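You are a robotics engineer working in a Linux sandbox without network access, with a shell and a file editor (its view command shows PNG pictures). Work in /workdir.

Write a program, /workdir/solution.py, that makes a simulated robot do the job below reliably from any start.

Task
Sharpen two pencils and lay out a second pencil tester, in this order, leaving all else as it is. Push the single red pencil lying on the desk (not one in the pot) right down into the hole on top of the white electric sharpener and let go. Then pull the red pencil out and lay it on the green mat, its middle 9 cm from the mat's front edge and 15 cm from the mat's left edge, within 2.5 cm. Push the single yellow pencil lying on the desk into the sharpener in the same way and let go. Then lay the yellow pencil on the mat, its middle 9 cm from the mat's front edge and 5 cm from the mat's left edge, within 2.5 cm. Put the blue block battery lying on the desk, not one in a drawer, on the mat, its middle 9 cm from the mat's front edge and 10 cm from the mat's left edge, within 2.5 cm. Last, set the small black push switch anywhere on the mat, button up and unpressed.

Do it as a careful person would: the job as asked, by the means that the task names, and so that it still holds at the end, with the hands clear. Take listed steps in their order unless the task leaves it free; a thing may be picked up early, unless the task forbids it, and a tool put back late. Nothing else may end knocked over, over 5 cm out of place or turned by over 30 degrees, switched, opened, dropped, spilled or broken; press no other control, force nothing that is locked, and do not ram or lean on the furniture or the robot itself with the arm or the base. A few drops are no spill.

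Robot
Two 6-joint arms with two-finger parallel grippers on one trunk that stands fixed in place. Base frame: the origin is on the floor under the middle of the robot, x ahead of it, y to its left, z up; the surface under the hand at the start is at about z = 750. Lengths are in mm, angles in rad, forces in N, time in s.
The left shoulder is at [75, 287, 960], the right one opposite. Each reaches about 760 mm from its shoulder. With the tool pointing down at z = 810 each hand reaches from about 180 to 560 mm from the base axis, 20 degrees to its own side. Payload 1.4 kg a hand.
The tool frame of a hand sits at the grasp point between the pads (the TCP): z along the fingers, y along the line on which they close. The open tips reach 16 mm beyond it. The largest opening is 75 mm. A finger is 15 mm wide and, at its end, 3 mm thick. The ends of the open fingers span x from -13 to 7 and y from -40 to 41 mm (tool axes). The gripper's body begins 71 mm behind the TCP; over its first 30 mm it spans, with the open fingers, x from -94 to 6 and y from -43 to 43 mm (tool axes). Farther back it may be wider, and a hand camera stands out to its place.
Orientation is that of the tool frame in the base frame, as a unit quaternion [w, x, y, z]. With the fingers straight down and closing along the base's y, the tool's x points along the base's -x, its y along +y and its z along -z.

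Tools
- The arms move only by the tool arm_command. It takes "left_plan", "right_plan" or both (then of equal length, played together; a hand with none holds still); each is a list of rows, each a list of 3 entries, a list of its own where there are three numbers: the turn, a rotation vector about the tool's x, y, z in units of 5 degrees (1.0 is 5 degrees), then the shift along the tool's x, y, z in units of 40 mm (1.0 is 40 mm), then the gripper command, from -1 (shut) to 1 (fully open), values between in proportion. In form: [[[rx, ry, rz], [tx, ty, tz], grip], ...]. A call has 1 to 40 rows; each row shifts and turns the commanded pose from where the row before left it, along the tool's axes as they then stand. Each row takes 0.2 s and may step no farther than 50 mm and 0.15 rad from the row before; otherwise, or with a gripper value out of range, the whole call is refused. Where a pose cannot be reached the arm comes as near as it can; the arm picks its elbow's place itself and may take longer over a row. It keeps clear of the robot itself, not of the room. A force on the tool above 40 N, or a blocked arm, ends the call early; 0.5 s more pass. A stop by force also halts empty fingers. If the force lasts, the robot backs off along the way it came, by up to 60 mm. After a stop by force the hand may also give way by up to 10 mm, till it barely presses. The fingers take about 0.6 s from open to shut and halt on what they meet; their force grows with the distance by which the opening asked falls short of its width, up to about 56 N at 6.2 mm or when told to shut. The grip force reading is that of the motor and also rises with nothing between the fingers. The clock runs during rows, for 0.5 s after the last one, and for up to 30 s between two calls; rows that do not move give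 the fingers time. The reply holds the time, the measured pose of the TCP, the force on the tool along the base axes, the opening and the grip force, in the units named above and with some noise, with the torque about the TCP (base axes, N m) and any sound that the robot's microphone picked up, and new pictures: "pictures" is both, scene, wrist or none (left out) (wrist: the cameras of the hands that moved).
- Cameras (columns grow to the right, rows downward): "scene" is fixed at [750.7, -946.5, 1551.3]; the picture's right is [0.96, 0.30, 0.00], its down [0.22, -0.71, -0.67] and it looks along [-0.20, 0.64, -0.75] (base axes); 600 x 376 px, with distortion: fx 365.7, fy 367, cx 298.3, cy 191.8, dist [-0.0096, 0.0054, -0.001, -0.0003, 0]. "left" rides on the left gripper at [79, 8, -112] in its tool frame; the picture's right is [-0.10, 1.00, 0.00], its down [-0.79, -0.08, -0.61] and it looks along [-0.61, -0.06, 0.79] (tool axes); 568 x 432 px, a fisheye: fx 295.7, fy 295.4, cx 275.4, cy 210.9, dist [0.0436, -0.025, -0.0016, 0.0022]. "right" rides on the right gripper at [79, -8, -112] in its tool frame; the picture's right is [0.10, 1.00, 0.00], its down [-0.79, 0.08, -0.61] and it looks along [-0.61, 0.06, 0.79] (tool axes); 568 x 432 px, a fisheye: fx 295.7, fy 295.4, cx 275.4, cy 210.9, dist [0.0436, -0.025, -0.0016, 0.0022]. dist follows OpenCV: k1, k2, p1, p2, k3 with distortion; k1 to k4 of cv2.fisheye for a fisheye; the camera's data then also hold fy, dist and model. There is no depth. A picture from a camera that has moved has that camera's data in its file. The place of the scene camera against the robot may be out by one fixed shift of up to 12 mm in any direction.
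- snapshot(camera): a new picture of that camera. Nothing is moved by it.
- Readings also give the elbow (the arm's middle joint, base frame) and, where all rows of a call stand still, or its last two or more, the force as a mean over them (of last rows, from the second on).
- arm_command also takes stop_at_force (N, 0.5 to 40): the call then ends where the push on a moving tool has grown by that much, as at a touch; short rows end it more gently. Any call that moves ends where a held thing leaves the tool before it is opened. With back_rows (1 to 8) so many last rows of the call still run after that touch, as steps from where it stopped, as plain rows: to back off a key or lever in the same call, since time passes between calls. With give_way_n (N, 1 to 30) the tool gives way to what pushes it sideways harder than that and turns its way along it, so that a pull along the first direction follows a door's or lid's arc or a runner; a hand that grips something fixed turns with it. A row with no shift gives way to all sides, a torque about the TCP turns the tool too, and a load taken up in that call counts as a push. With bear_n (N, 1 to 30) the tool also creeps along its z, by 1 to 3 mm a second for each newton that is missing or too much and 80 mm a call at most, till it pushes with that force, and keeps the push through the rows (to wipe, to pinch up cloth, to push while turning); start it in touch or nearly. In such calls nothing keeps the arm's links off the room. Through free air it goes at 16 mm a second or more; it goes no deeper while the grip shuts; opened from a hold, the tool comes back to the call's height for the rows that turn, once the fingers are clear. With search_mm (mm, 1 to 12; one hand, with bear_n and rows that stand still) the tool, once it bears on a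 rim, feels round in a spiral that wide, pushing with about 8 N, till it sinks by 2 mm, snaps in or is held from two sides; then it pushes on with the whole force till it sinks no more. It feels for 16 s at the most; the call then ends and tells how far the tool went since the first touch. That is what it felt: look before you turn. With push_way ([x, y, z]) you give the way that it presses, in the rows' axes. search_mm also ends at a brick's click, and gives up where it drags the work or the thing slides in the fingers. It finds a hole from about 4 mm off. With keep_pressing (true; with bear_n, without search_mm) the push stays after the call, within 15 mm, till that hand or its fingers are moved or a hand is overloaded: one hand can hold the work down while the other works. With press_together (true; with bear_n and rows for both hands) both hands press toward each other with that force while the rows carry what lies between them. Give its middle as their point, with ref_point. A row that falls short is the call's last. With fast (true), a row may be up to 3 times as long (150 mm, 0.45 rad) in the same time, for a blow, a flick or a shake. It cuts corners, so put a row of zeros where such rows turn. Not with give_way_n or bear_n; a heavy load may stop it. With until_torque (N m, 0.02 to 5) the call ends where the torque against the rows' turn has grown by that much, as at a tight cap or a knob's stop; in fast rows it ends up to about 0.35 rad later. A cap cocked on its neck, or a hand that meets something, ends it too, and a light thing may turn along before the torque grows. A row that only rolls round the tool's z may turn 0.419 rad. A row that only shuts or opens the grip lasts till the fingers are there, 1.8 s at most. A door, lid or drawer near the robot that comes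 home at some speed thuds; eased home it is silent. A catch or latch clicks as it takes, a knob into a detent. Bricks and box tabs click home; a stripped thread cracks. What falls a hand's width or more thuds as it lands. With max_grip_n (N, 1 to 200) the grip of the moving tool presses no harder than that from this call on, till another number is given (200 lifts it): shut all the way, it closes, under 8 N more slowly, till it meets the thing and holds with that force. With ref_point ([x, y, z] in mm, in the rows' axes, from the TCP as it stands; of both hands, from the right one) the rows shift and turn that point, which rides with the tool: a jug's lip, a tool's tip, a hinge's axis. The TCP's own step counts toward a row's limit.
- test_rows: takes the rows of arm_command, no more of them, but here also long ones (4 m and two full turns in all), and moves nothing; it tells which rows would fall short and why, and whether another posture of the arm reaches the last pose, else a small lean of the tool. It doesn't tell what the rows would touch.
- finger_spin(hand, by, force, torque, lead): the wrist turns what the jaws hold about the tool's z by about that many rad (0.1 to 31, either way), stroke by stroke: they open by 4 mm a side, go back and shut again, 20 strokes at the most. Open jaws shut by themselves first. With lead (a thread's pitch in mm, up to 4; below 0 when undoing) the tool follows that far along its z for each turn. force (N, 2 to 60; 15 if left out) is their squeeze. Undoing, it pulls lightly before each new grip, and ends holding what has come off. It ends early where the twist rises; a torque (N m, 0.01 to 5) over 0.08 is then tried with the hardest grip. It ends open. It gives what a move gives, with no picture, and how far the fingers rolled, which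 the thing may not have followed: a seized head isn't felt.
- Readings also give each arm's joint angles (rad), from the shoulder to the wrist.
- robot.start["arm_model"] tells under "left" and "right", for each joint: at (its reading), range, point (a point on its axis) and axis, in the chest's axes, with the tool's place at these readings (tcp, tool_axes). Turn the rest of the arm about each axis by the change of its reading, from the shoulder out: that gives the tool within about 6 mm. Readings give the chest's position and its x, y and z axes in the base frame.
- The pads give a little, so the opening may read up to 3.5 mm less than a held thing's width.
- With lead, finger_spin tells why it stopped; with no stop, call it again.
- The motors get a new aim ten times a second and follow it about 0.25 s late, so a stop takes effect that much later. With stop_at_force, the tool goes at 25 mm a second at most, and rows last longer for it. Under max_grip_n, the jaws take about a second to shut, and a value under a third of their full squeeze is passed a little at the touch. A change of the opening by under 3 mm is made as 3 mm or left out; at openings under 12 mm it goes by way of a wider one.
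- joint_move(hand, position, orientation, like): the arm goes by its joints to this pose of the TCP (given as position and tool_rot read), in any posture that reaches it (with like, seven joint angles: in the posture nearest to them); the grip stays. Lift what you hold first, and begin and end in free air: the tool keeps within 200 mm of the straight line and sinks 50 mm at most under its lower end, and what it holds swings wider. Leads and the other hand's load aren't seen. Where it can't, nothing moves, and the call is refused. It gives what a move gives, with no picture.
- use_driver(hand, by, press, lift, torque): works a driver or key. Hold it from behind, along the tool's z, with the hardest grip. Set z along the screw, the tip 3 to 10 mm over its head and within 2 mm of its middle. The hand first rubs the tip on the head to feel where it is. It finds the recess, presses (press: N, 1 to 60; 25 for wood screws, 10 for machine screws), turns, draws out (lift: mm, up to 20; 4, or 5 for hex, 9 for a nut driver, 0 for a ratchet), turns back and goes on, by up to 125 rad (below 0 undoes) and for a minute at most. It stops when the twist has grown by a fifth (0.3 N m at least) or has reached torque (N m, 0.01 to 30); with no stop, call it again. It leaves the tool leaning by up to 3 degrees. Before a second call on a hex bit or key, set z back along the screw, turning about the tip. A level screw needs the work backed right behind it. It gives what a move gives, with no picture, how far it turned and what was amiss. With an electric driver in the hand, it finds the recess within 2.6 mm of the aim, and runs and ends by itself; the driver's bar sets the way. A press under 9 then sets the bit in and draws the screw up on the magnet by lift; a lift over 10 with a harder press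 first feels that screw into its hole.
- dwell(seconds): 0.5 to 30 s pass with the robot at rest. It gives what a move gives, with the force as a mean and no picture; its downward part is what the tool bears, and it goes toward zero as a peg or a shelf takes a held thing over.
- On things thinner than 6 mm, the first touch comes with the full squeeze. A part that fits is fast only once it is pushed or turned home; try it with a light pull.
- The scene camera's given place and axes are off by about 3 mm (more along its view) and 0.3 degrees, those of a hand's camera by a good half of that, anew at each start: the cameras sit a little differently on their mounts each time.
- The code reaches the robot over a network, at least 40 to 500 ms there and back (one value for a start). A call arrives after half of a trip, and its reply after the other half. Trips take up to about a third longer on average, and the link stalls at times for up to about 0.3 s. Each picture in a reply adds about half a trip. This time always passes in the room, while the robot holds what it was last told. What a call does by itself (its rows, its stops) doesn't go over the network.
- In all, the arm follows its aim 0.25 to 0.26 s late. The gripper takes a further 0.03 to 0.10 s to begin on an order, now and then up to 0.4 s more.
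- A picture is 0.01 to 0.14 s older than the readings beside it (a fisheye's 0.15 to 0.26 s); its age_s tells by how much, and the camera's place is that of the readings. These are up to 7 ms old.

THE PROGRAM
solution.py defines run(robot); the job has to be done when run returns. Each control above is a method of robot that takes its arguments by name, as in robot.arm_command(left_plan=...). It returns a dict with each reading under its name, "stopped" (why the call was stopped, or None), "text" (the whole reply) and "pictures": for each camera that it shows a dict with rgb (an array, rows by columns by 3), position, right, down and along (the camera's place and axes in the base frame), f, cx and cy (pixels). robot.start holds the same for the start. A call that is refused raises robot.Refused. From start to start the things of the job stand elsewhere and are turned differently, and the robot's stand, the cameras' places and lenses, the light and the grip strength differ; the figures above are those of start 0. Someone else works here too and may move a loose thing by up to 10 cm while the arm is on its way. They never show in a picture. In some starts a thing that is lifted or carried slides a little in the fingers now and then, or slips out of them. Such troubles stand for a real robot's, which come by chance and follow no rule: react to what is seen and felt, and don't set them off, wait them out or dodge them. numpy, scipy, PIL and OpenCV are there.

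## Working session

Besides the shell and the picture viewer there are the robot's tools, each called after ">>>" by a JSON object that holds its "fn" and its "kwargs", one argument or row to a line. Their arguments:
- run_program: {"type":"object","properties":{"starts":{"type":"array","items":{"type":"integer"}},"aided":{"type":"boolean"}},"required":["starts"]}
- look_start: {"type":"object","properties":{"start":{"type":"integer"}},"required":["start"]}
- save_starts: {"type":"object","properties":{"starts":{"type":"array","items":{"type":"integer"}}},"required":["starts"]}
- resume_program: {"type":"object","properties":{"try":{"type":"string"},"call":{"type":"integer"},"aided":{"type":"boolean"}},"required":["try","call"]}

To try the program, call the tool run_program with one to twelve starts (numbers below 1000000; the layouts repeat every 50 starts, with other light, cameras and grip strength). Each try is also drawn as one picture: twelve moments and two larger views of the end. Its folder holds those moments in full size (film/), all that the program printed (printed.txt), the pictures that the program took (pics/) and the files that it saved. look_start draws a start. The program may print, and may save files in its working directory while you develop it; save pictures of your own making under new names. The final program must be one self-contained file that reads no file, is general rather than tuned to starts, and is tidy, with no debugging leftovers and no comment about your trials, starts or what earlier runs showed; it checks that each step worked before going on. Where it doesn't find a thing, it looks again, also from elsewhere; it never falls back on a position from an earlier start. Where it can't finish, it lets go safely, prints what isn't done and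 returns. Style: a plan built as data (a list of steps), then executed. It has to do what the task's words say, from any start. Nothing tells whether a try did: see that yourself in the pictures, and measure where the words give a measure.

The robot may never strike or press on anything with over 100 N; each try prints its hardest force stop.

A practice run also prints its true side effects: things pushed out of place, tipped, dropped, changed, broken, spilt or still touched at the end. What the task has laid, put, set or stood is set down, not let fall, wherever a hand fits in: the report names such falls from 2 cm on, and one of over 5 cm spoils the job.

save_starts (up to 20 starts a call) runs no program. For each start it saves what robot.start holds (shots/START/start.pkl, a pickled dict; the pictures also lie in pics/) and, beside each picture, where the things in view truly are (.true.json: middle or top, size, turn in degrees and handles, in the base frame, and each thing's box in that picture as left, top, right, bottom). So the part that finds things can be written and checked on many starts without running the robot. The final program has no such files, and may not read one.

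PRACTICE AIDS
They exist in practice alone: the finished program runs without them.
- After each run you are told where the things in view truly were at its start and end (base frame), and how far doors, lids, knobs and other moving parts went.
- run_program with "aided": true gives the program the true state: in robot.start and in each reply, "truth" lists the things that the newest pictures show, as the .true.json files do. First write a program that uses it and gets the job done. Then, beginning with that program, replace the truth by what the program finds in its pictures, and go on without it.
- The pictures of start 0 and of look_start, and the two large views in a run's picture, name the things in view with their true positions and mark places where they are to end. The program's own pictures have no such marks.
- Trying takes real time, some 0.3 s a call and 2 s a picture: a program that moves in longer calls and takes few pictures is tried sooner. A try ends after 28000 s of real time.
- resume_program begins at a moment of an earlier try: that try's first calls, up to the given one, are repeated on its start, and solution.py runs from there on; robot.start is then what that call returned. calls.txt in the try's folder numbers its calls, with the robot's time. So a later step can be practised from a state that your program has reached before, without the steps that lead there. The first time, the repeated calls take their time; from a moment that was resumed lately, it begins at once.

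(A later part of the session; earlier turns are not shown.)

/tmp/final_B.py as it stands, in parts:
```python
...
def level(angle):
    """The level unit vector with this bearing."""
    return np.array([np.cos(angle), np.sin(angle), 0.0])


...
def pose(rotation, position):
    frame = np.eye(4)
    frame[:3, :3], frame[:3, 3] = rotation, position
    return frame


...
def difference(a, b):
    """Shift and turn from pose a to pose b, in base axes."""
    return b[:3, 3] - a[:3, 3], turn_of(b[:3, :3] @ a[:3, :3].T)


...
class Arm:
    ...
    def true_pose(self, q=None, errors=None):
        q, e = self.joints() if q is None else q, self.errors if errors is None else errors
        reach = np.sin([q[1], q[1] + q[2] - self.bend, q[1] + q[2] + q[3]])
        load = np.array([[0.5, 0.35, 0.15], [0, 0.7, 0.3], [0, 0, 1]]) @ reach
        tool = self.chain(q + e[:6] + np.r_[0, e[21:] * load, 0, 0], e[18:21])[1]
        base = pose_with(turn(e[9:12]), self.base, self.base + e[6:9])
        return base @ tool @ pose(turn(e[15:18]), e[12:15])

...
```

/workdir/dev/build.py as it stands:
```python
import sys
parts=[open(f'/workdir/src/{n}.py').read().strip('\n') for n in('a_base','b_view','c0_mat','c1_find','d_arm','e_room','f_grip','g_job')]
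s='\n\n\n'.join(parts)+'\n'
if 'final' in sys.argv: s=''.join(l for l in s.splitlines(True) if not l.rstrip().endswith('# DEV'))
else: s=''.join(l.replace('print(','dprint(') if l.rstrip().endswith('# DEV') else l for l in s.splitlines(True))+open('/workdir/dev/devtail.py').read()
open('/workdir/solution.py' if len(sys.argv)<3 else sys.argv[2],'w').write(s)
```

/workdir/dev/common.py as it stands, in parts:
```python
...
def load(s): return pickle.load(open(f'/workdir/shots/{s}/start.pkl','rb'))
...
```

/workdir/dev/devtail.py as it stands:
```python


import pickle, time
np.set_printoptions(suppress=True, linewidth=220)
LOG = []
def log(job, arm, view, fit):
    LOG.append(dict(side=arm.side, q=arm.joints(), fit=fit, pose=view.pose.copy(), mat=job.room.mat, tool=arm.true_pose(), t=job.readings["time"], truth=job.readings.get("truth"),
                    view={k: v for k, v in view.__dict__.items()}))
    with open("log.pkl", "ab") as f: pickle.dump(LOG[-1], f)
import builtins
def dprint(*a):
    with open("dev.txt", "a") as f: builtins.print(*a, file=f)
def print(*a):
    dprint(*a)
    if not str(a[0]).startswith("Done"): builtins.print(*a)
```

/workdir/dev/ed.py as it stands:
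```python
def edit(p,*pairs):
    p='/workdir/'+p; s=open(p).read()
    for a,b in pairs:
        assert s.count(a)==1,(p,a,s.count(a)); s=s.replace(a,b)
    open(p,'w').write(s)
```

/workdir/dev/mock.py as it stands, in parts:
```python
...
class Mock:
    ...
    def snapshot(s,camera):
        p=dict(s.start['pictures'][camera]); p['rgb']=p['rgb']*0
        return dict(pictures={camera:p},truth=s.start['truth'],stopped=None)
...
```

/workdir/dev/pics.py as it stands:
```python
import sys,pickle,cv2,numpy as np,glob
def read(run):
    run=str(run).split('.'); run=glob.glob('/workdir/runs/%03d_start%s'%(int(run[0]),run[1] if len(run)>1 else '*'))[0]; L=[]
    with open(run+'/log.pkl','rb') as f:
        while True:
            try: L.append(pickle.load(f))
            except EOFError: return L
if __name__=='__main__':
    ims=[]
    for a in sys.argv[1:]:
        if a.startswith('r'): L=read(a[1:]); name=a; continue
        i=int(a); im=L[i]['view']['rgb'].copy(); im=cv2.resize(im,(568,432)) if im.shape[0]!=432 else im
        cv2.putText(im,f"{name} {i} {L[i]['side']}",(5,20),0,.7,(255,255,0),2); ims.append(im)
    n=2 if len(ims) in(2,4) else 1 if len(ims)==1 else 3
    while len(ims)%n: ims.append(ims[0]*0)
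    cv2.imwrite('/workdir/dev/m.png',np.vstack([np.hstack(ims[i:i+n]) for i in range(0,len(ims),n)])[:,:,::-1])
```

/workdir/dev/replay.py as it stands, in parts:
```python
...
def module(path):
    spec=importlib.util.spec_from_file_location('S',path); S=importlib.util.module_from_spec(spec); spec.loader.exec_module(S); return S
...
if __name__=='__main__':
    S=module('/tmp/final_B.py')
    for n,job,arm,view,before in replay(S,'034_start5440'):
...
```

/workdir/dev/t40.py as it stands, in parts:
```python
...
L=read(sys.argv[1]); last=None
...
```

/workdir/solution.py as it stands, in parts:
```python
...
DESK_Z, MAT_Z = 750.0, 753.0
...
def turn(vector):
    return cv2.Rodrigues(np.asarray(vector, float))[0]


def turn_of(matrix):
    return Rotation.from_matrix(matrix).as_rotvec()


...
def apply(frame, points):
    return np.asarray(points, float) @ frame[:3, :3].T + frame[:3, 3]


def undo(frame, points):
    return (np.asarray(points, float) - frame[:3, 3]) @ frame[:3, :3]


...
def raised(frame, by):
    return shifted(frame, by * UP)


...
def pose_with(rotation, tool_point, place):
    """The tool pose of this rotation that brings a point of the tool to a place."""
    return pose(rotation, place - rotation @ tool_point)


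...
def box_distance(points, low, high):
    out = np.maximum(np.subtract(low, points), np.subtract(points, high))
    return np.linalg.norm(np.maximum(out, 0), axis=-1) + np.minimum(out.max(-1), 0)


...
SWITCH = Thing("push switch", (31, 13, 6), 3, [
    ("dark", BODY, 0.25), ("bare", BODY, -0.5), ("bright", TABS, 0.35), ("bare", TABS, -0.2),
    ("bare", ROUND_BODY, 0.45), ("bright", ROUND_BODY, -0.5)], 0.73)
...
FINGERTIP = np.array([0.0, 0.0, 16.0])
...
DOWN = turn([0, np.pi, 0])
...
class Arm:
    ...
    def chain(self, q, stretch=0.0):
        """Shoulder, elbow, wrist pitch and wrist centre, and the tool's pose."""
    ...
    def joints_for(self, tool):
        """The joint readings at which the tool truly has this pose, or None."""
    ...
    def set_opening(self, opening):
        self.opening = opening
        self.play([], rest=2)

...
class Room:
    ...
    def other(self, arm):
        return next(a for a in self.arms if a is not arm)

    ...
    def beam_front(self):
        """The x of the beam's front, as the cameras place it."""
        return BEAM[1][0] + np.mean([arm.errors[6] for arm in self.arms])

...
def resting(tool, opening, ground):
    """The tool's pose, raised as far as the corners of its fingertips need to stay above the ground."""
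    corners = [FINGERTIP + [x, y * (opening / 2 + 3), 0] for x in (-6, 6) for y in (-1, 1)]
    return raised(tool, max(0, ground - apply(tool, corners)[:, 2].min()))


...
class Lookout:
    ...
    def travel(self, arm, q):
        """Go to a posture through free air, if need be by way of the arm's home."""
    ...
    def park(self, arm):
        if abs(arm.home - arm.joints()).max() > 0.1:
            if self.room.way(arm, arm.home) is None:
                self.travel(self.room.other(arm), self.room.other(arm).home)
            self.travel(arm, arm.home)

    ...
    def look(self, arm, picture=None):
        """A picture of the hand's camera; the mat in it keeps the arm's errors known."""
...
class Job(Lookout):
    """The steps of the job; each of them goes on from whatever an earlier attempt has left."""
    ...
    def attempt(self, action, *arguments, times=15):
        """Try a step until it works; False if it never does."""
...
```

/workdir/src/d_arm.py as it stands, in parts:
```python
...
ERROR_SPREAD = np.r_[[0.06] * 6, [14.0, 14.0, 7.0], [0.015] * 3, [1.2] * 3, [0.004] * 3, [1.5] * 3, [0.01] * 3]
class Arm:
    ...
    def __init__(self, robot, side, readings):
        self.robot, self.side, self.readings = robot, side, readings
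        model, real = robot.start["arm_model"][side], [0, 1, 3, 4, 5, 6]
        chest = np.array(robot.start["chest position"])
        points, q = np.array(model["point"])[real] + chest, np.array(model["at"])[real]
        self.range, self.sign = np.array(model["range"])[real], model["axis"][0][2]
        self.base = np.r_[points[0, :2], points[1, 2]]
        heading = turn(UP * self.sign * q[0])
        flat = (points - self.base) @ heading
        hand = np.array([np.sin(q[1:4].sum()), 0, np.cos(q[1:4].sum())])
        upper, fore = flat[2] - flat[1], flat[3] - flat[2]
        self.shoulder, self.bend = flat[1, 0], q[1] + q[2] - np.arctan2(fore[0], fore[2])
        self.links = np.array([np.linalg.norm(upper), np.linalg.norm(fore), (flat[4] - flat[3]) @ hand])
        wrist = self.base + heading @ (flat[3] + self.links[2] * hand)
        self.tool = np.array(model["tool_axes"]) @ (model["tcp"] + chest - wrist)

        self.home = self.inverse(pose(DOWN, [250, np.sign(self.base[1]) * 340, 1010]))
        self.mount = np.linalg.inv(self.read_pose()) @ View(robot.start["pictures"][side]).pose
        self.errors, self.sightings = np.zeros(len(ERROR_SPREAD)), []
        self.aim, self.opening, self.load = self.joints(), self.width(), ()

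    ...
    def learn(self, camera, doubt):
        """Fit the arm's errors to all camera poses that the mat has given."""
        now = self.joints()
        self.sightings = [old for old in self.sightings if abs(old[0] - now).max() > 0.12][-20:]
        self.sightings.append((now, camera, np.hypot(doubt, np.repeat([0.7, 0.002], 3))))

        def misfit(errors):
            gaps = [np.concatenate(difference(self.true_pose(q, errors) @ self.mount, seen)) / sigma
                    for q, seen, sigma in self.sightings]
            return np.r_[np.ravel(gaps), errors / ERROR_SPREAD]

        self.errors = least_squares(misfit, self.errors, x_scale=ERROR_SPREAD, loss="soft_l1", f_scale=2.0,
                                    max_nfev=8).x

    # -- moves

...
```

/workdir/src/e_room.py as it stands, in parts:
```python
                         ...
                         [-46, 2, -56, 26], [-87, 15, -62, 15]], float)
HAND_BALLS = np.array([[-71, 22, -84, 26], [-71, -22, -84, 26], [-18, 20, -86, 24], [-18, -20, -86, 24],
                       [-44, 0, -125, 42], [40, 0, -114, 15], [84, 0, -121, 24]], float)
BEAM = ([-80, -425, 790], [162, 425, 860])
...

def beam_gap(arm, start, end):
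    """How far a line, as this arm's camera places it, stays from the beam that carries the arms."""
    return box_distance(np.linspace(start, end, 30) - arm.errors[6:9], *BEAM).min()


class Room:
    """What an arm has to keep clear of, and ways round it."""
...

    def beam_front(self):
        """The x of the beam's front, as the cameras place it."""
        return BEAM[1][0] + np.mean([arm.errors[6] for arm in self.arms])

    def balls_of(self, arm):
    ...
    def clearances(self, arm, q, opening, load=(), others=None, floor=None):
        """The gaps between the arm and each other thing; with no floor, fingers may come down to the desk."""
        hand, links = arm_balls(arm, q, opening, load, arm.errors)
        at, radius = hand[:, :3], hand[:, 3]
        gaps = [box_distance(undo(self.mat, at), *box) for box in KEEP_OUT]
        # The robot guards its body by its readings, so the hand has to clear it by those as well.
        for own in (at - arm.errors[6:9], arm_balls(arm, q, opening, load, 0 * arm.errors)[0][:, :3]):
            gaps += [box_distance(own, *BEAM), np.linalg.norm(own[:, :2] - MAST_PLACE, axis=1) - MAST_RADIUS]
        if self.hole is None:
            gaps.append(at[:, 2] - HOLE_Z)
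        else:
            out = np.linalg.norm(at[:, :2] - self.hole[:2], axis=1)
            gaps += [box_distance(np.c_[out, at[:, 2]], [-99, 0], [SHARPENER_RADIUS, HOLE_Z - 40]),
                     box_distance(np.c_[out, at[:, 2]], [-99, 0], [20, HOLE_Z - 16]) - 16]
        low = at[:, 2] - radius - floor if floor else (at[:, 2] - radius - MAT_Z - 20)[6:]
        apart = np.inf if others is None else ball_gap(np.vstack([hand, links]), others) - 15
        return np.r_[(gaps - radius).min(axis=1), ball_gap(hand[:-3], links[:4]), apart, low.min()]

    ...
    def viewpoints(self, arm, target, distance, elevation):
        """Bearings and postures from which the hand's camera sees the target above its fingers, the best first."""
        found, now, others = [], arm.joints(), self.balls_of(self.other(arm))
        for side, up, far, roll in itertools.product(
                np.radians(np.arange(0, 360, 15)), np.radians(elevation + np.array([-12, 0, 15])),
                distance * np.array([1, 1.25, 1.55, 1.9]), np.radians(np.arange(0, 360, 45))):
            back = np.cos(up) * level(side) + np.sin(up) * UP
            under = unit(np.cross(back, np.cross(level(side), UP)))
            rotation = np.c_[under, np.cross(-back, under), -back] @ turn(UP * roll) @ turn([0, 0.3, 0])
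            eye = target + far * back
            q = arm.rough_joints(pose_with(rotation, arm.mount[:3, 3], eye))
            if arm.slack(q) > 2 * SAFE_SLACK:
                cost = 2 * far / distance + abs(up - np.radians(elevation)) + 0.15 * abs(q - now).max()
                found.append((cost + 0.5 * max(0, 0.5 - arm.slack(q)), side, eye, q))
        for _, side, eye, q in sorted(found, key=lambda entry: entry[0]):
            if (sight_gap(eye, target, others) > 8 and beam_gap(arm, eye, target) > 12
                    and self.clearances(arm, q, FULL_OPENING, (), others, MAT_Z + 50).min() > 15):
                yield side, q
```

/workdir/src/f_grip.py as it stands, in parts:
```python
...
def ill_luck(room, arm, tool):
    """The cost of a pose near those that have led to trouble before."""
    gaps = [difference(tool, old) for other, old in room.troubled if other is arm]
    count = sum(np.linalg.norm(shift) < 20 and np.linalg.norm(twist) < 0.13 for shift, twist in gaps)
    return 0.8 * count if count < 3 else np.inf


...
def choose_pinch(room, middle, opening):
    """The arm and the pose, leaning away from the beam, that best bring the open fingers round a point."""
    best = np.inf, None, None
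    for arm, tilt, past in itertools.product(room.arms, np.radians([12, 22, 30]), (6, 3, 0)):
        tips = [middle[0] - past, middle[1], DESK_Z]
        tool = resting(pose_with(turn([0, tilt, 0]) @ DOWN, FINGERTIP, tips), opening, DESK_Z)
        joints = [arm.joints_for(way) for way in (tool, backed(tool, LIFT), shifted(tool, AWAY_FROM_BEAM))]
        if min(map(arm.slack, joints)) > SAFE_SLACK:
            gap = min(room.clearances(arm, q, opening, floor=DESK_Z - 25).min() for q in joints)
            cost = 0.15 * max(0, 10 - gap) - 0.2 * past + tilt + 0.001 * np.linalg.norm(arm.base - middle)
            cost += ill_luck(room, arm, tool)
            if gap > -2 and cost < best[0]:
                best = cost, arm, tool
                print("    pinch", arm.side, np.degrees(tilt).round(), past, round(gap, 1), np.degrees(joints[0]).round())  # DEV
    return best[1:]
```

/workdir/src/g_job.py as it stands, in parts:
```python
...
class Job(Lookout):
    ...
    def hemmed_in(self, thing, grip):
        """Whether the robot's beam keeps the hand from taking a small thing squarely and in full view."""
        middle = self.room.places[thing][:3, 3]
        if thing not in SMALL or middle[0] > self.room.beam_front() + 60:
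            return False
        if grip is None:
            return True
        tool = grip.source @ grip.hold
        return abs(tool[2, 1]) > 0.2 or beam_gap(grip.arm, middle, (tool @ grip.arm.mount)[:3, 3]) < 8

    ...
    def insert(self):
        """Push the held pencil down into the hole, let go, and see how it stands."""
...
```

```bash
cd /workdir; grep -n "Trouble" runs/045_start5204/dev.txt; awk '/Done: push the red/{f=1} f{print} /Done: lay the red/{exit}' runs/045_start5204/dev.txt | grep -v " off \|sight\|where" | cut -c1-140 | head -36; grep -B14 "Done: push the red" runs/045_start5204/dev.txt | grep "press\|standing" | cut -c1-140
```

```text
103:Trouble: the red pencil does not lie where it should
Done: push the red pencil into the sharpener
    grip red pencil right cost 8.49 z [-0.14  0.   -0.99] x 1.0 along -26.0 [ 27.  66.  73. -60.  28.  11.]
      slack 0.45 0.39 upright
      look 16 right 120 no fit
      ring 0.1 [ 46.2 183.8  94. ]
      standing (array([ -0.3,  -1.6, -37.4]), array([ 0.  , -0.06, -1.  ]), array([31.6,  0.5,  0.6]))
      own view [-1.   0.2  0. ] [-0. -0.  0.]
      shut 6.7 53.0
      slack 0.22 0.34 
      look 17 right 136 [-0.9  1.4 -3.5] [0.1 0.2 0.1] [0.1 0.1 0.1]
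      press 3 [4.5 0.4 2.4] [-1.0, -1.0, 1.7]
      press 6 [4.9 0.3 0.2] [6.6, -0.2, 3.3]
      press 9 [ 4.6  0.2 -0.3] [-0.1, 0.1, 3.7]
      look 18 right 149 [-0.2  1.7 -1.3] [-0.2  0.   0.1] [0.1 0.1 0.1]
      notice red pencil 0.93 [ 110.  -144.     3.5] -20 -0.26
    grip red pencil right cost 0.91 z [-0.41  0.   -0.91] x 0.9 along -11.0 [ 13.  65.  54.  41. 102.  32.]
      slack 0.45 0.58 
      look 19 right 154 [ 0.3 -0.3 -0.5] [ 0.1  0.1 -0. ] [0.1 0.1 0.1]
      notice red pencil 0.91 [ 110.4 -143.9    3.5] -20 -0.29
      notice block battery 0.17 [ 189.  -229.4   17. ] 9 
      notice yellow pencil -0.0 [ 13.  -77.4   3.5] 83 0.0
      notice push switch 0.58 [ 183.7 -191.2    3. ] -25 
      look 20 right 157 [0.1 1.4 0.5] [0.1 0.1 0.1] [0.1 0.1 0.1]
      notice red pencil 0.89 [ 110.4 -144.9    3.5] -21 -0.2
      press 3 [1.6 0.4 0.5] [-3.8, -0.6, 0.8]
      press 6 [ 2.4  0.6 -0.1] [0.0, 0.3, 3.4]
      shut 6.5 53.9
      slack 0.67 0.81 
      look 21 right 169 [-0.3  1.4 -0.7] [-0.1  0.   0.1] [0.1 0.1 0.1]
      press 3 [ 1.8  1.2 -0.2] [-6.4, -0.7, 0.8]
      press 6 [ 3.1  1.  -0.7] [0.4, 0.0, 3.6]
      look 22 right 182 [ 0.1 -0.5 -0.2] [ 0.  -0.1 -0.1] [0.1 0.1 0.1]
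      notice red pencil 0.91 [  99.  -146.5    3.5] 0 -0.25
Done: lay the red pencil on the mat
      press 2 [ 0.6 -0.2 -0.4] [0.4, -0.1, 2.8]
      press 7 [ 0.5 -0.2 -1. ] [-4.4, -1.4, 3.5]
      standing (array([  0.7,  -1.9, -39. ]), array([ 0.  , -0.06, -1.  ]), array([29.9, -0.5, -0.5]))
```

```bash
cd /workdir; cat dev/t40.py; cat dev/beamtail.py; cat > dev/t46.py <<'E'
import sys,glob,numpy as np
sys.path.insert(0,'/workdir/dev')
from pics import read
n=0; X=[]
for d in sorted(glob.glob('/workdir/runs/0*/log.pkl')):
    run=d.split('/')[-2]
    try: L=read(run.replace('_start','.'))
    except Exception: continue
    if not L or not L[-1].get('truth') or len(L)<30: continue
    n+=1; P=[np.array(t['centre'],float) for e in L for t in e['truth'] or [] if t['name']=='push switch' and t['centre'][2]<754.5]
    if not P: continue
    X.append(P[0][0])
    for a,b in zip(P,P[1:]):
        if np.linalg.norm(a-b)>25: print(run,a[:2],b[:2],np.linalg.norm(a-b).round())
print(n,np.sort(X).round())
E
python3 dev/t46.py
```

```text
import sys; sys.path.insert(0,'/workdir/dev')
from pics import read
L=read(sys.argv[1]); last=None
for i,l in enumerate(L):
    for t in (l['truth'] or []):
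        if t['name']=='push switch':
            c=t['centre']
            if c!=last: print(i,round(l['t']),c,t.get('yaw'),t.get('tilt'))
            last=c


def setup(job):
    rng = np.random.default_rng(int(abs(sum(job.robot.start["left_wrist_force"]) * 1000 + job.robot.start["pictures"]["scene"]["rgb"].mean() * 1000)))
    x, y, yaw = rng.uniform(152, 170), rng.choice([rng.uniform(-340, -240), rng.uniform(-330, -250)]), rng.uniform(0, np.pi)
    off = job.arms[1].errors[6]
    targets = [(abs(dy) / 30 + abs(k), pose(turn(UP * (yaw + f + 0.3 * k)), [228 + off, y + dy, 753])) for f in (0, np.pi) for dy in (0, 30, -30, 60) for k in (0, 1, -1)]
    job.pick_up(SWITCH, targets)
    job.put_down(targets)
    m = job.find(SWITCH)[:3, 3]
    arm, end = choose_pinch(job.room, np.array([x + off + 16, m[1], 753]), 10)
    begin = shifted(end, [m[0] + 32 - apply(end, FINGERTIP)[0], 0, 1.5])
    arm.set_opening(5)
    job.hand_to(arm, begin, backed(begin, LIFT))
    arm.glide(backed(begin, 10)); arm.settle(begin)
    arm.glide(raised(end, 2.5), step=5); arm.settle(raised(end, 2.5))
    arm.glide(shifted(end, [25, 0, 5])); arm.glide(backed(shifted(end, [25, 0, 5]), LIFT))
    job.room.places.pop(SWITCH); job.last_seen[SWITCH] = m + [0, rng.uniform(-60, 60), 0]
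    job.look(arm)
    print("SETUP", round(x), [(t["centre"], t["yaw"], t["tilt"]) for t in job.readings.get("truth", []) if t["name"] == "push switch"])


PLAN = [PLAN[0], ("setup", setup), PLAN[6]]
_run = run
def run(robot):
    Job.attempt.__kwdefaults__["times"] = 3
    _run(robot)Traceback (most recent call last):
  File "/workdir/dev/t46.py", line 9, in <module>
    if not L or not L[-1].get('truth') or len(L)<30: continue
                    ^^^^^^^^^
AttributeError: 'list' object has no attribute 'get'
```

```bash
cd /workdir; sed -i "s/if not L or not L\[-1\].get/if not L or not isinstance(L[-1],dict) or not L[-1].get/" dev/t46.py; python3 dev/t46.py; grep -v " off \|notice" runs/035_start5440/dev.txt | sed -n '/Done: put the batt/,$p' | cut -c1-130 | head -30
```

```text
012_start1 [217. -20.] [188. -89.] 75.0
016_start4 [ 286. -215.] [ 230. -231.] 58.0
018_start15 [358.  -6.] [355.  91.] 97.0
019_start22 [ 258. -111.] [201. -86.] 62.0
022_start11 [ 248. -109.] [ 218. -218.] 113.0
022_start11 [ 218. -218.] [ 167. -218.] 51.0
022_start11 [ 167. -218.] [ 244. -219.] 77.0
022_start3 [ 246. -152.] [234.  -3.] 149.0
022_start3 [234.  -3.] [164.  -2.] 70.0
022_start3 [164.  -2.] [148. -79.] 79.0
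022_start5 [ 240. -236.] [ 224. -187.] 52.0
022_start5 [ 209. -190.] [ 221. -139.] 52.0
023_start33 [230. -16.] [ 225. -176.] 160.0
023_start33 [ 225. -176.] [ 187. -167.] 39.0
023_start33 [ 187. -167.] [ 259. -167.] 72.0
023_start33 [ 259. -167.] [ 220. -177.] 40.0
023_start33 [ 220. -177.] [ 170. -179.] 50.0
025_start30 [ 335. -133.] [ 420. -143.] 86.0
025_start6 [ 338. -214.] [ 369. -265.] 60.0
028_start4012 [ 348. -231.] [ 336. -145.] 87.0
029_start16 [ 195. -137.] [ 275. -136.] 80.0
033_start16 [ 195. -137.] [ 255. -148.] 61.0
033_start28 [ 371. -174.] [ 300. -194.] 74.0
035_start5016 [ 195. -137.] [ 269. -138.] 74.0
035_start5440 [ 206. -204.] [ 148. -176.] 64.0
045_start5440 [ 206. -204.] [ 282. -204.] 76.0
65 [195. 195. 195. 195. 202. 206. 206. 211. 211. 212. 212. 217. 217. 221.
 223. 223. 223. 223. 223. 223. 225. 230. 240. 240. 240. 240. 240. 246.
 246. 248. 248. 258. 260. 262. 262. 267. 272. 286. 286. 286. 286. 300.
 302. 302. 305. 305. 305. 307. 307. 335. 338. 338. 343. 345. 345. 348.
 348. 348. 349. 357. 358. 362. 371. 371. 403.]
Done: put the battery on the mat
      look 39 right 357 [-1.2  2.1 -1. ] [-0.2 -0.3  0.3] [0.3 0.6 0.4]
      look 40 right 361 [-0.2 -0.5  0.2] [0.2 0.2 0.1] [0.4 0.5 0.5]
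      look 41 right 364 [ 0.3 -0.   0.5] [0.  0.4 0.2] [1.1 1.3 1.5]
      look 42 right 369 [-1.   1.3  0. ] [ 0.  -0.1  0.1] [0.1 0.2 0.1]
    grip push switch right cost 9.34 z [-0.28  0.   -0.96] x -1.0 along 0.0 [ 34.  24. 137.  29.  84.  -4.]
    pinch right 12.0 6 3.4 [ 27.  16. 145.  22.  85.  27.]
    pinch right 22.0 6 7.3 [ 24.  26. 137.  31.  81.  23.]
    pinch right 30.0 6 10.5 [ 22.  34. 130.  38.  79.  20.]
      slack 0.79 0.56 
      look 43 right 381 [-0.4 -1.3 -1.2] [-0.1 -0.1  0. ] [1.  1.3 1. ]
      press 3 [ 0.2  0.4 -3.1] [1.6, -2.2, 2.3]
      press 6 [ 0.6 -0.5 -3.5] [-1.0, 1.0, 5.3]
      pinch 0.0
      slid 0.0 [-5.4 -1.3 -2.7] [-1.9, -0.4, 0.3]
      look 44 right 396 [-0.3  0.6 -1.5] [-0.2 -0.   0.3] [0.8 1.7 1.2]
      look 45 right 399 [-0.3 -0.8 -0.6] [ 0.1 -0.2 -0.1] [0.6 0.9 1.4]
Trouble: the push switch is too far under the robot's beam
      where ['attempt:1569', 'lay:1548', 'pick_up:1233', 'draw_out:1255'] [[-9.0, -8.0, 105.0, 83.0, 90.0, -9.0], [23.0, 25.0, 113
      look 46 right 411 [-0.5 -1.8 -0.3] [ 0.1 -0.   0.2] [0.9 1.1 1.8]
      look 47 right 416 [-0.6  1.9  0.4] [0.2 0.1 0.1] [0.1 0.2 0.2]
Trouble: the push switch is too far under the robot's beam
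      where ['attempt:1569', 'lay:1548', 'pick_up:1233', 'draw_out:1255'] [[-10.0, -8.0, 105.0, 83.0, 90.0, -9.0], [24.0, 29.0, 95
      look 48 right 424 no fit
      look 49 right 426 [-0.6 -1.3 -0.5] [0.2 0.  0.4] [0.9 1.2 1.9]
      look 50 left 436 no fit
      look 51 left 440 [ 0.8 -1.9 -2.1] [-0.2 -0.3  0. ] [1.5 1.5 1.8]
      look 52 left 444 [-0.6 -0.4  0.5] [ 0.  -0.  -0.3] [1.5 1.8 1.9]
      look 53 left 448 no fit
      look 54 right 459 [-0.1 -0.7  1. ] [-0.1 -0.1 -0.1] [0.2 0.6 0.4]
```

```bash
cd /workdir; python3 dev/build.py; cat >> solution.py <<'E'


def run(robot):
    job = Job(robot)
    job.attempt(Job.survey)
    mat = next(t for t in robot.start["truth"] if t["name"] == "craft mat")
    off = job.room.mat[0, 3] - (mat["centre"][0] - 225)
    print("frame off", round(off, 1), "beam guess", round(job.room.beam_front() - off, 1), [a.errors[6].round(1) for a in job.arms])
    for arm, y in ((job.arms[1], -176), (job.arms[0], -60)):
        job.park(job.room.other(arm))
        def at(x, tilt):
            return resting(pose_with(turn([0, np.radians(tilt), 0]) @ DOWN, FINGERTIP, [x + off, y, DESK_Z]), 45, DESK_Z)
        arm.set_opening(45)
        job.travel(arm, arm.joints_for(raised(at(240, 30), 60)))
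        job.look(arm)
        a = arm.chain(arm.aim)[1]
        for tilt in (25, 30, 35, 39):
            for x in range(170, 120, -2):
                b = arm.chain(arm.joints_for(at(x, tilt)))[1]
                m = arm.chain(arm.joints_for(at(200, tilt)))[1]
                rows = [[(turn_of(p[:3, :3].T @ q[:3, :3]) / np.radians(5)).tolist(), (undo(p, q[:3, 3]) / 40).tolist(), 0.2] for p, q in ((a, m), (m, b))]
                text = robot.test_rows(**{arm.side + "_plan": rows})["text"]
                if "short" in text and "No row" not in text and "no row" not in text:
                    break
            print(arm.side, tilt, "stops at true", x, "read", apply(b, FINGERTIP).round(1), round(np.degrees(np.arcsin(-b[0, 2])), 1), text[:160].replace("\n", " ") if tilt == 25 else "")
E
grep -n "test_rows" dev/*.py | head -3
```

```text
dev/exp4.py:8:    t=robot.test_rows(left_plan=[[[0,0,0],[0,0,.25],g]]*5); print(t.keys(), t['text'])
```

>>> {"fn": "run_program", "kwargs": {
  "starts": [5016],
  "aided": true
}}

```text
start 5016: the program ran to its end; ended at 76 s after 108 calls; force stops 0; side effects: none; picture: runs/046_start5016/film.png
truly, at the start (base frame, mm): blunt pencil middle [304.0, -9.0, 753.0], turned 0.0 degrees; sharpener hole top [490.0, 170.0, 810.0], turned -90.0 degrees; craft mat middle [666.0, -300.0, 751.0], turned -90.0 degrees; blunt pencil middle [347.0, 20.0, 753.0], turned 180.0 degrees; block battery middle [374.0, -100.0, 759.0], turned -90.0 degrees; push switch middle [195.0, -137.0, 753.0], turned -72.0 degrees; electric pencil sharpener middle [490.0, 170.0, 798.0], turned -90.0 degrees; shavings drawer middle [475.0, 170.0, 764.0], slid to 0.0 (shut 0.0, open 48.0); beech block middle [403.0, 311.0, 754.0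], turned -103.0 degrees; acrylic bar middle [437.0, 294.0, 752.0], turned -88.0 degrees; steel bar middle [471.0, 318.0, 752.0], turned -96.0 degrees; glued pencil middle [627.0, -218.0, 762.0], turned 9.0 degrees; copper strip middle [505.0, 300.0, 751.0], turned -81.0 degrees; glued pencil middle [631.0, -252.0, 762.0], turned 9.0 degrees; taped battery middle [644.0, -232.0, 762.0], turned -81.0 degrees; release card middle [501.0, -480.0, 753.0], turned -87.0 degrees
truly, at the end (base frame, mm): blunt pencil middle [304.0, -9.0, 753.0], turned 0.0 degrees; sharpener hole top [490.0, 170.0, 810.0], turned -90.0 degrees; craft mat middle [666.0, -300.0, 751.0], turned -90.0 degrees; blunt pencil middle [347.0, 20.0, 753.0], turned 180.0 degrees; block battery middle [374.0, -100.0, 759.0], turned -90.0 degrees; push switch middle [195.0, -137.0, 753.0], turned -72.0 degrees; push switch button middle [195.0, -137.0, 759.0], slid to -0.0 (shut 0.0, open 2.0); shavings drawer middle [475.0, 170.0, 764.0], slid to 0.0 (shut 0.0, open 48.0); electric pencil sharpener middle [490.0, 170.0, 798.0], turned -90.0 degrees; tape strip middle [499.0, -447.0, 754.0], its own corners [[480.0, -437.0, 754.0], [479.0, -456.0, 754.0], [518.0, -457.0, 758.0], [518.0, -438.0, 758.0]], 100% lying open; tape strip middle [501.0, -480.0, 754.0], its own corners [[481.0, -471.0, 754.0], [481.0, -490.0, 754.0], [520.0, -489.0, 758.0], [519.0, -470.0, 758.0]], 100% lying open; release card middle [501.0, -480.0, 753.0], turned -87.0 degrees; tape strip middle [502.0, -513.0, 754.0], its own corners [[482.0, -506.0, 754.0], [484.0, -525.0, 754.0], [523.0, -521.0, 758.0], [520.0, -502.0, 758.0]], 100% lying open; glued pencil middle [627.0, -218.0, 762.0], turned 9.0 degrees; acrylic bar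 middle [437.0, 294.0, 752.0], turned -88.0 degrees; beech block middle [403.0, 311.0, 754.0], turned -103.0 degrees
truly, parts that move: shavings drawer slides from 0 (shut) to 48 (open) mm: 0 at the start, 0 to 0 on the way, 0 at the end; tester button slides from 0 (shut) to 2 (open) mm: -0 at the start, -0 to -0 on the way, -0 at the end; push switch button slides from 0 (shut) to 2 (open) mm: -0 at the start, -0 to -0 on the way, -0 at the end
frame off 10.0 beam guess 171.1 [np.float64(4.8), np.float64(33.5)]
right 25 stops at true 158 read [ 150.8 -168.6  748.9] 21.3 right hand would fall short: row 2 (row 2: the arm would meet the robot's body; short by 5.0 mm and 0.0 rad; no clear posture reaches the last pose from here; i
right 30 stops at true 154 read [ 146.  -169.6  747.9] 26.4 
right 35 stops at true 150 read [ 141.  -170.7  746.9] 31.4 
right 39 stops at true 148 read [ 138.2 -171.5  746.2] 35.4 
left 25 stops at true 154 read [151.4 -60.2 760.7] 27.1 left hand would fall short: row 2 (row 2: the arm would meet the robot's body; short by 4.0 mm and 0.0 rad; no clear posture reaches the last pose from here; it
left 30 stops at true 150 read [147.9 -60.6 761.8] 32.1 
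left 35 stops at true 148 read [146.3 -61.  762.9] 37.1 
left 39 stops at true 146 read [144.8 -61.4 763.7] 41.1
```

```bash
cd /workdir; python3 dev/pics.py r35.5440 42 43 44 45 46 47; grep -v " off " runs/035_start5440/dev.txt | sed -n '/look 42/,/look 48/p' | grep "look\|notice" | cut -c1-80
```

```text
      look 42 right 369 [-1.   1.3  0. ] [ 0.  -0.1  0.1] [0.1 0.2 0.1]
      look 43 right 381 [-0.4 -1.3 -1.2] [-0.1 -0.1  0. ] [1.  1.3 1. ]
      look 44 right 396 [-0.3  0.6 -1.5] [-0.2 -0.   0.3] [0.8 1.7 1.2]
      notice push switch 0.61 [-155.3  -38.7    0. ] 59 
      look 45 right 399 [-0.3 -0.8 -0.6] [ 0.1 -0.2 -0.1] [0.6 0.9 1.4]
      notice push switch 0.75 [-293.1 -125.9    0. ] 61 
      look 46 right 411 [-0.5 -1.8 -0.3] [ 0.1 -0.   0.2] [0.9 1.1 1.8]
      notice push switch 0.73 [-293.1 -125.4    0. ] 61 
      look 47 right 416 [-0.6  1.9  0.4] [0.2 0.1 0.1] [0.1 0.2 0.2]
      look 48 right 424 no fit
```

View /workdir/dev/m.png

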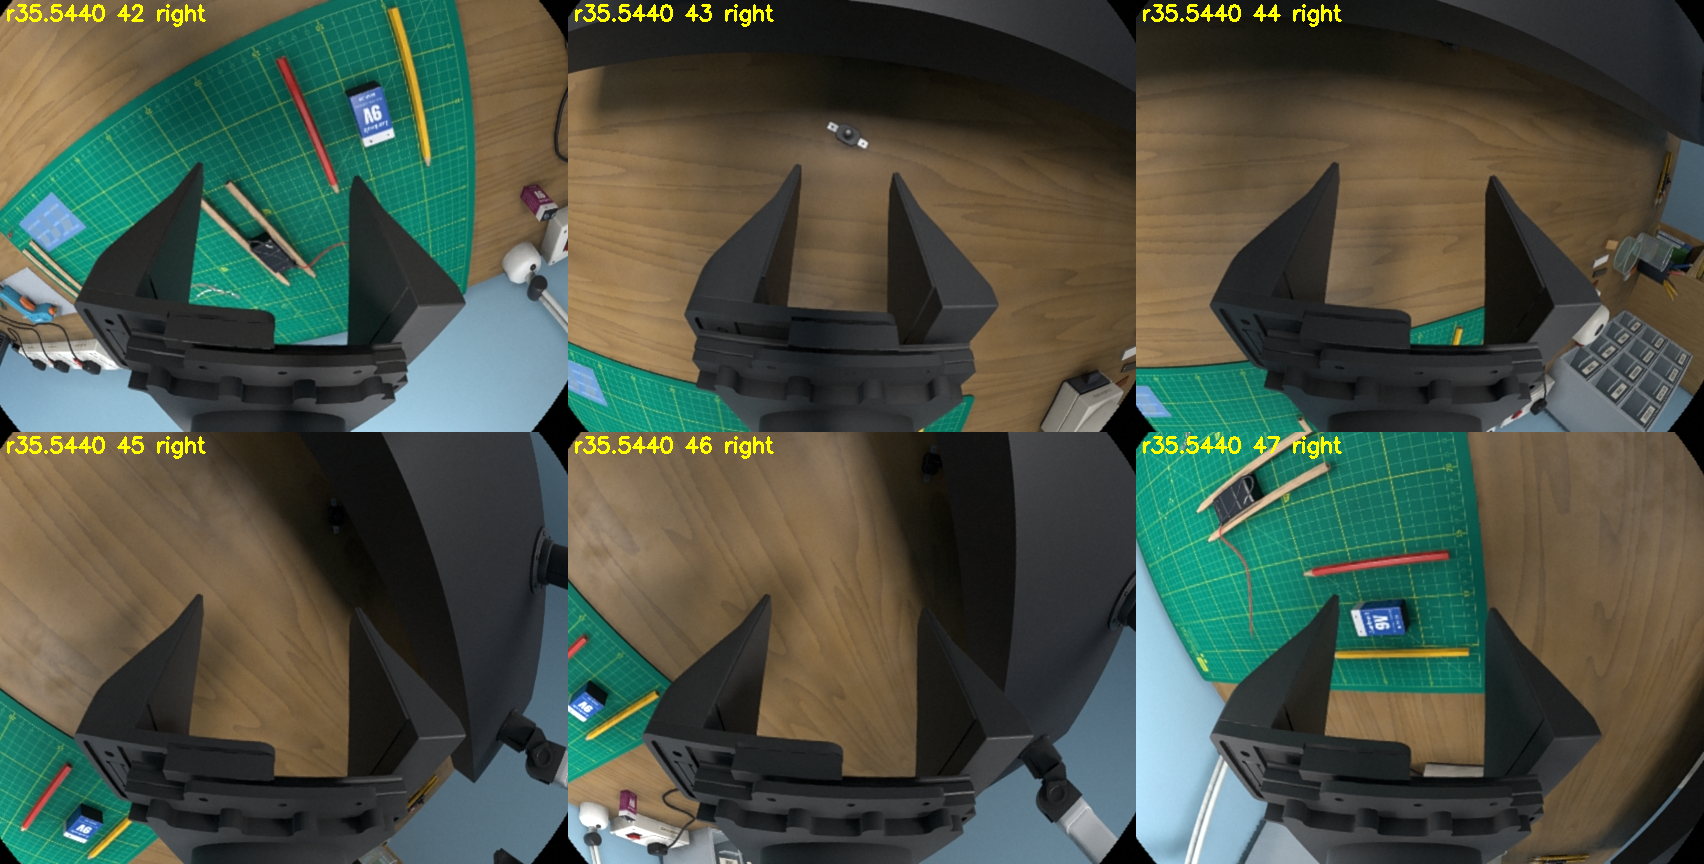

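```bash
cd /workdir; cat > dev/t47.py <<'E'
import sys,glob,pickle,os,numpy as np
sys.path.insert(0,'/workdir/dev')
from replay import module
from pics import read
import common
S=module('/tmp/final_B.py')
class R: pass
rows=[]
for d in sorted(glob.glob('/workdir/runs/0*/log.pkl'))[::-1]:
    run=d.split('/')[-2]
    if int(run[:3])<18: break
    try: L=read(run.replace('_start','.'))
    except Exception: continue
    if not L or not L[0].get('truth') or len(L)<30: continue
    mat=[t for e in L for t in e['truth'] or [] if t['name']=='craft mat']
    if not mat: continue
    r=R(); r.start=common.load(0); job=S.Job(r)
    off=S.apply(L[0]['mat'],[225,-300,0])[:2]-mat[0]['centre'][:2]
    a=np.radians(mat[0]['yaw']+90); corner=np.array(mat[0]['centre'][:2])-225*S.level(a)[:2]+300*S.level(a+np.pi/2)[:2]
    # offset of my frame at the beam
    p=np.array([162,-150,753.]); M=S.pose(S.turn(S.UP*a),[*corner,753]); off=S.apply(L[0]['mat'],S.undo(M,p))-p
    est=[];e6=[]
    for arm in job.arms:
        E=[e for e in L[:36] if e['side']==arm.side and e['fit']]
        for e in E:
            arm.sightings=[o for o in arm.sightings if abs(o[0]-e['q']).max()>.12][-20:]+[(e['q'],e['fit'][0],np.hypot(e['fit'][1],np.repeat([.7,.002],3)))]
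        def misfit(x): return np.r_[np.ravel([np.concatenate(S.difference(arm.true_pose(q,x)@arm.mount,s))/g for q,s,g in arm.sightings]),x/S.ERROR_SPREAD]
        arm.errors=S.least_squares(misfit,arm.errors,x_scale=S.ERROR_SPREAD,loss='soft_l1',f_scale=2.,max_nfev=25).x
        est.append(np.mean([e['tool'][:3,3]-arm.chain(e['q'])[1][:3,3] for e in E],0)[0]); e6.append(arm.errors[6])
    rows.append([off[0],*(np.array(e6)-off[0]),*(np.array(est)-off[0])])
    if len(rows)>=30: break
A=np.array(rows); f=lambda v:(v.mean().round(1),v.std().round(1),abs(v).max().round(1))
print(len(A),'off',*f(A[:,0]),'| base each',*f(A[:,1:3].ravel()),'mean',*f(A[:,1:3].mean(1)),'| tcp each',*f(A[:,3:].ravel()),'mean',*f(A[:,3:].mean(1)),'| all',*f(A[:,1:].mean(1)))
E
timeout 550 python3 dev/t47.py
```

```text
30 off -2.6 7.9 17.2 | base each 2.4 9.1 32.4 mean 2.4 5.6 13.9 | tcp each -0.1 3.0 8.0 mean -0.1 2.2 5.2 | all 1.1 3.8 8.9
```

```bash
cd /workdir; cat > /tmp/e4.py <<'E'
import sys; sys.path.insert(0,'/workdir/dev')
from ed import edit
edit('src/d_arm.py',
('''        self.errors, self.sightings = np.zeros(len(ERROR_SPREAD)), []
''','''        self.errors, self.offset, self.sightings = np.zeros(len(ERROR_SPREAD)), np.zeros(3), []
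'''),
('''                                    max_nfev=8).x
''','''                                    max_nfev=8).x
        self.offset = np.mean([difference(self.chain(q)[1], self.true_pose(q))[0] for q, _, _ in self.sightings], 0)
'''))
edit('src/e_room.py',
('''def beam_gap(arm, start, end):
    """How far a line, as this arm's camera places it, stays from the beam that carries the arms."""
    return box_distance(np.linspace(start, end, 30) - arm.errors[6:9], *BEAM).min()


''',''),
('''    def beam_front(self):
        """The x of the beam's front, as the cameras place it."""
        return BEAM[1][0] + np.mean([arm.errors[6] for arm in self.arms])
''','''    def origin(self):
        """Where the cameras place the base frame's origin: on the whole, the readings are right about the hands."""
        return sum(arm.offset for arm in self.arms) / 2

    def beam_front(self):
        """The x of the front of the beam that carries the arms."""
        return BEAM[1][0] + self.origin()[0]

    def beam_gap(self, start, end):
        return box_distance(np.linspace(start, end, 30) - self.origin(), *BEAM).min()
'''),
('for own in (at - arm.errors[6:9], ','for own in (at - self.origin(), '),
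('beam_gap(arm, eye, target) > 12','self.beam_gap(eye, target) > 12'))
edit('src/g_job.py',('beam_gap(grip.arm, middle, ','self.room.beam_gap(middle, '))
edit('src/f_grip.py',
('np.radians([12, 22, 30]), (6, 3, 0))','np.radians([12, 22, 30, 38]), (6, 3, 1, -1, -3))'),
('''            cost = 0.15 * max(0, 10 - gap) - 0.2 * past + tilt + 0.001 * np.linalg.norm(arm.base - middle)
            cost += ill_luck(room, arm, tool)
            if gap > -2 and cost < best[0]:
''','''            cost = 0.01 * max(0, 10 - gap) ** 2 + 0.05 * (6 - past) ** 2 + 2 * tilt
            cost += 0.001 * np.linalg.norm(arm.base - middle) + ill_luck(room, arm, tool)
            if gap > -FINGER_BULGE and cost < best[0]:
'''))
edit('src/e_room.py',('''HAND_BALLS = ''','''FINGER_BULGE = 6.5  # how far these stand out beyond a finger's straight edge
HAND_BALLS = '''))
E
python3 /tmp/e4.py; python3 dev/build.py; cat >> solution.py <<'E'


def setup(job):
    job.last_seen[SWITCH] = apply(job.room.mat, [-235, -154, 0])
    job.room.places.pop(SWITCH, None)


PLAN = [PLAN[0], ("setup", setup), PLAN[6]]
_run = run
def run(robot):
    Job.attempt.__defaults__ = None; Job.attempt.__kwdefaults__["times"] = 4
    _run(robot)
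E
sed -n 184,192p runs/035_start5440/calls.txt | cut -c1-120; ls runs/044_start5440; head -5 runs/044_start5440/dev.txt 2>/dev/null | cut -c1-100
```

```text
184 386.1 s arm_command
185 387.2 s arm_command
186 388.1 s arm_command
187 389.6 s arm_command
188 391.0 s arm_command
189 392.9 s arm_command
190 395.5 s arm_command
191 395.7 s snapshot
192 399.1 s arm_command
calls.txt
film
film.png
printed.txt
solution.py
```

>>> {"fn": "resume_program", "kwargs": {
  "try": "035_start5440",
  "call": 190,
  "aided": true
}}

```text
start 5440: the program crashed; ended at 396 s after 0 calls; force stops 0; side effects: none; picture: runs/047_start5440/film.png
truly, at the start (base frame, mm): blunt pencil middle [349.0, -54.0, 753.0], turned 0.0 degrees; sharpener hole top [490.0, 120.0, 810.0], turned -90.0 degrees; craft mat middle [666.0, -350.0, 751.0], turned -90.0 degrees; blunt pencil middle [332.0, 24.0, 753.0], turned 180.0 degrees; block battery middle [374.0, -150.0, 759.0], turned -90.0 degrees; push switch middle [206.0, -204.0, 753.0], turned -114.0 degrees; electric pencil sharpener middle [490.0, 120.0, 798.0], turned -90.0 degrees; shavings drawer middle [475.0, 120.0, 764.0], slid to 0.0 (shut 0.0, open 48.0); beech block middle [403.0, 261.0, 754.0], turned -103.0 degrees; acrylic bar middle [437.0, 244.0, 752.0], turned -88.0 degrees; steel bar middle [471.0, 268.0, 752.0], turned -96.0 degrees; glued pencil middle [627.0, -268.0, 762.0], turned 9.0 degrees; copper strip middle [505.0, 250.0, 751.0], turned -81.0 degrees; glued pencil middle [631.0, -302.0, 762.0], turned 9.0 degrees; taped battery middle [644.0, -282.0, 762.0], turned -81.0 degrees; release card middle [501.0, -530.0, 753.0], turned -87.0 degrees
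truly, at the end (base frame, mm): blunt pencil middle [536.0, -195.0, 756.0], turned 0.0 degrees; sharpener hole top [489.0, 120.0, 810.0], turned -90.0 degrees; craft mat middle [666.0, -350.0, 751.0], turned -90.0 degrees; blunt pencil middle [535.0, -105.0, 756.0], turned 0.0 degrees; block battery middle [534.0, -147.0, 762.0], turned -90.0 degrees; push switch middle [148.0, -176.0, 753.0], turned -120.0 degrees; finished pencil tester middle [272.0, 500.0, 762.0], turned -90.0 degrees; beech block middle [403.0, 261.0, 754.0], turned -103.0 degrees; glass test dish middle [445.0, 370.0, 765.0], turned -90.0 degrees; water beaker middle [440.0, 475.0, 796.0], turned -90.0 degrees; acrylic bar middle [437.0, 244.0, 752.0], turned -88.0 degrees; steel bar middle [471.0, 268.0, 752.0], turned -96.0 degrees; tape strip middle [499.0, -497.0, 754.0], its own corners [[479.0, -487.0, 754.0], [479.0, -506.0, 754.0], [518.0, -507.0, 758.0], [518.0, -488.0, 758.0]], 100% lying open; copper strip middle [505.0, 250.0, 751.0], turned -81.0 degrees; roll of clear tape middle [420.0, 565.0, 759.0], turned -90.0 degrees; glued pencil middle [627.0, -268.0, 762.0], turned 9.0 degrees
truly, parts that move: shavings drawer slides from 0 (shut) to 48 (open) mm: 0 at the start, 0 to 0 on the way, 0 at the end
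Traceback (most recent call last):
  File "solution.py", line 1646, in run
    _run(robot)
    ~~~~^^^^^^^
  File "solution.py", line 1612, in run
    job = Job(robot)
  File "solution.py", line 1214, in __init__
    super().__init__(robot)
    ~~~~~~~~~~~~~~~~^^^^^^^
  File "solution.py", line 988, in __init__
    self.arms = [Arm(robot, side, self.readings) for side in ("left", "right")]
                 ~~~^^^^^^^^^^^^^^^^^^^^^^^^^^^^
  File "solution.py", line 490, in __init__
    self.mount = np.linalg.inv(self.read_pose()) @ View(robot.start["pictures"][side]).pose
                                                        ~~~~~~~~~~~~~~~~~~~~~~~^^^^^^
KeyError: 'left'
```

```bash
cd /workdir; cat > dev/restail.py <<'E'


def setup(job):
    job.last_seen[SWITCH] = apply(job.room.mat, [-235, -154, 0])
    job.room.places.pop(SWITCH, None)
    print("ORIGIN", job.room.origin().round(1), job.room.mat[:3, 3].round(1))


PLAN = [PLAN[0], ("setup", setup), PLAN[6]]
_run = run
def run(robot):
    Job.attempt.__kwdefaults__["times"] = 4
    robot.start["pictures"] = {c: robot.snapshot(camera=c)["pictures"][c] for c in ("scene", "left", "right")}
    _run(robot)
E
python3 dev/build.py; cat dev/restail.py >> solution.py
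```

```text
(no output)
```

>>> {"fn": "resume_program", "kwargs": {
  "try": "035_start5440",
  "call": 190,
  "aided": true
}}

```text
start 5440: the program ran to its end; ended at 540 s after 61 calls; force stops 0; side effects: none; picture: runs/048_start5440/film.png
truly, at the start (base frame, mm): blunt pencil middle [349.0, -54.0, 753.0], turned 0.0 degrees; sharpener hole top [490.0, 120.0, 810.0], turned -90.0 degrees; craft mat middle [666.0, -350.0, 751.0], turned -90.0 degrees; blunt pencil middle [332.0, 24.0, 753.0], turned 180.0 degrees; block battery middle [374.0, -150.0, 759.0], turned -90.0 degrees; push switch middle [206.0, -204.0, 753.0], turned -114.0 degrees; electric pencil sharpener middle [490.0, 120.0, 798.0], turned -90.0 degrees; shavings drawer middle [475.0, 120.0, 764.0], slid to 0.0 (shut 0.0, open 48.0); beech block middle [403.0, 261.0, 754.0], turned -103.0 degrees; acrylic bar middle [437.0, 244.0, 752.0], turned -88.0 degrees; steel bar middle [471.0, 268.0, 752.0], turned -96.0 degrees; glued pencil middle [627.0, -268.0, 762.0], turned 9.0 degrees; copper strip middle [505.0, 250.0, 751.0], turned -81.0 degrees; glued pencil middle [631.0, -302.0, 762.0], turned 9.0 degrees; taped battery middle [644.0, -282.0, 762.0], turned -81.0 degrees; release card middle [501.0, -530.0, 753.0], turned -87.0 degrees
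truly, at the end (base frame, mm): blunt pencil middle [536.0, -195.0, 756.0], turned 0.0 degrees; sharpener hole top [489.0, 120.0, 810.0], turned -90.0 degrees; craft mat middle [666.0, -350.0, 751.0], turned -90.0 degrees; blunt pencil middle [535.0, -105.0, 756.0], turned 0.0 degrees; block battery middle [534.0, -147.0, 762.0], turned -90.0 degrees; tester button middle [267.0, 500.0, 777.0], slid to -0.0 (shut 0.0, open 2.0); finished pencil tester middle [272.0, 500.0, 762.0], turned -90.0 degrees; beech block middle [403.0, 261.0, 754.0], turned -103.0 degrees; glass test dish middle [445.0, 370.0, 765.0], turned -90.0 degrees; water beaker middle [440.0, 475.0, 796.0], turned -90.0 degrees; acrylic bar middle [437.0, 244.0, 752.0], turned -88.0 degrees; steel bar middle [471.0, 268.0, 752.0], turned -96.0 degrees; copper strip middle [505.0, 250.0, 751.0], turned -81.0 degrees; roll of clear tape middle [420.0, 565.0, 759.0], turned -90.0 degrees; electric pencil sharpener middle [489.0, 120.0, 798.0], turned -90.0 degrees; shavings drawer middle [474.0, 120.0, 764.0], slid to 0.0 (shut 0.0, open 48.0)
truly, parts that move: shavings drawer slides from 0 (shut) to 48 (open) mm: 0 at the start, 0 to 0 on the way, 0 at the end; tester button slides from 0 (shut) to 2 (open) mm: -0 at the start, -0 to -0 on the way, -0 at the end; push switch button slides from 0 (shut) to 2 (open) mm: -0 at the start, -0 to -0 on the way, -0 at the end
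ORIGIN [-11.5  -0.2  -4.8] [427. -42. 753.]
Trouble: the push switch is too far under the robot's beam
Trouble: the push switch is too far under the robot's beam
Trouble: the push switch is too far under the robot's beam
Trouble: the push switch is too far under the robot's beam
Not done: set the push switch on the mat
```

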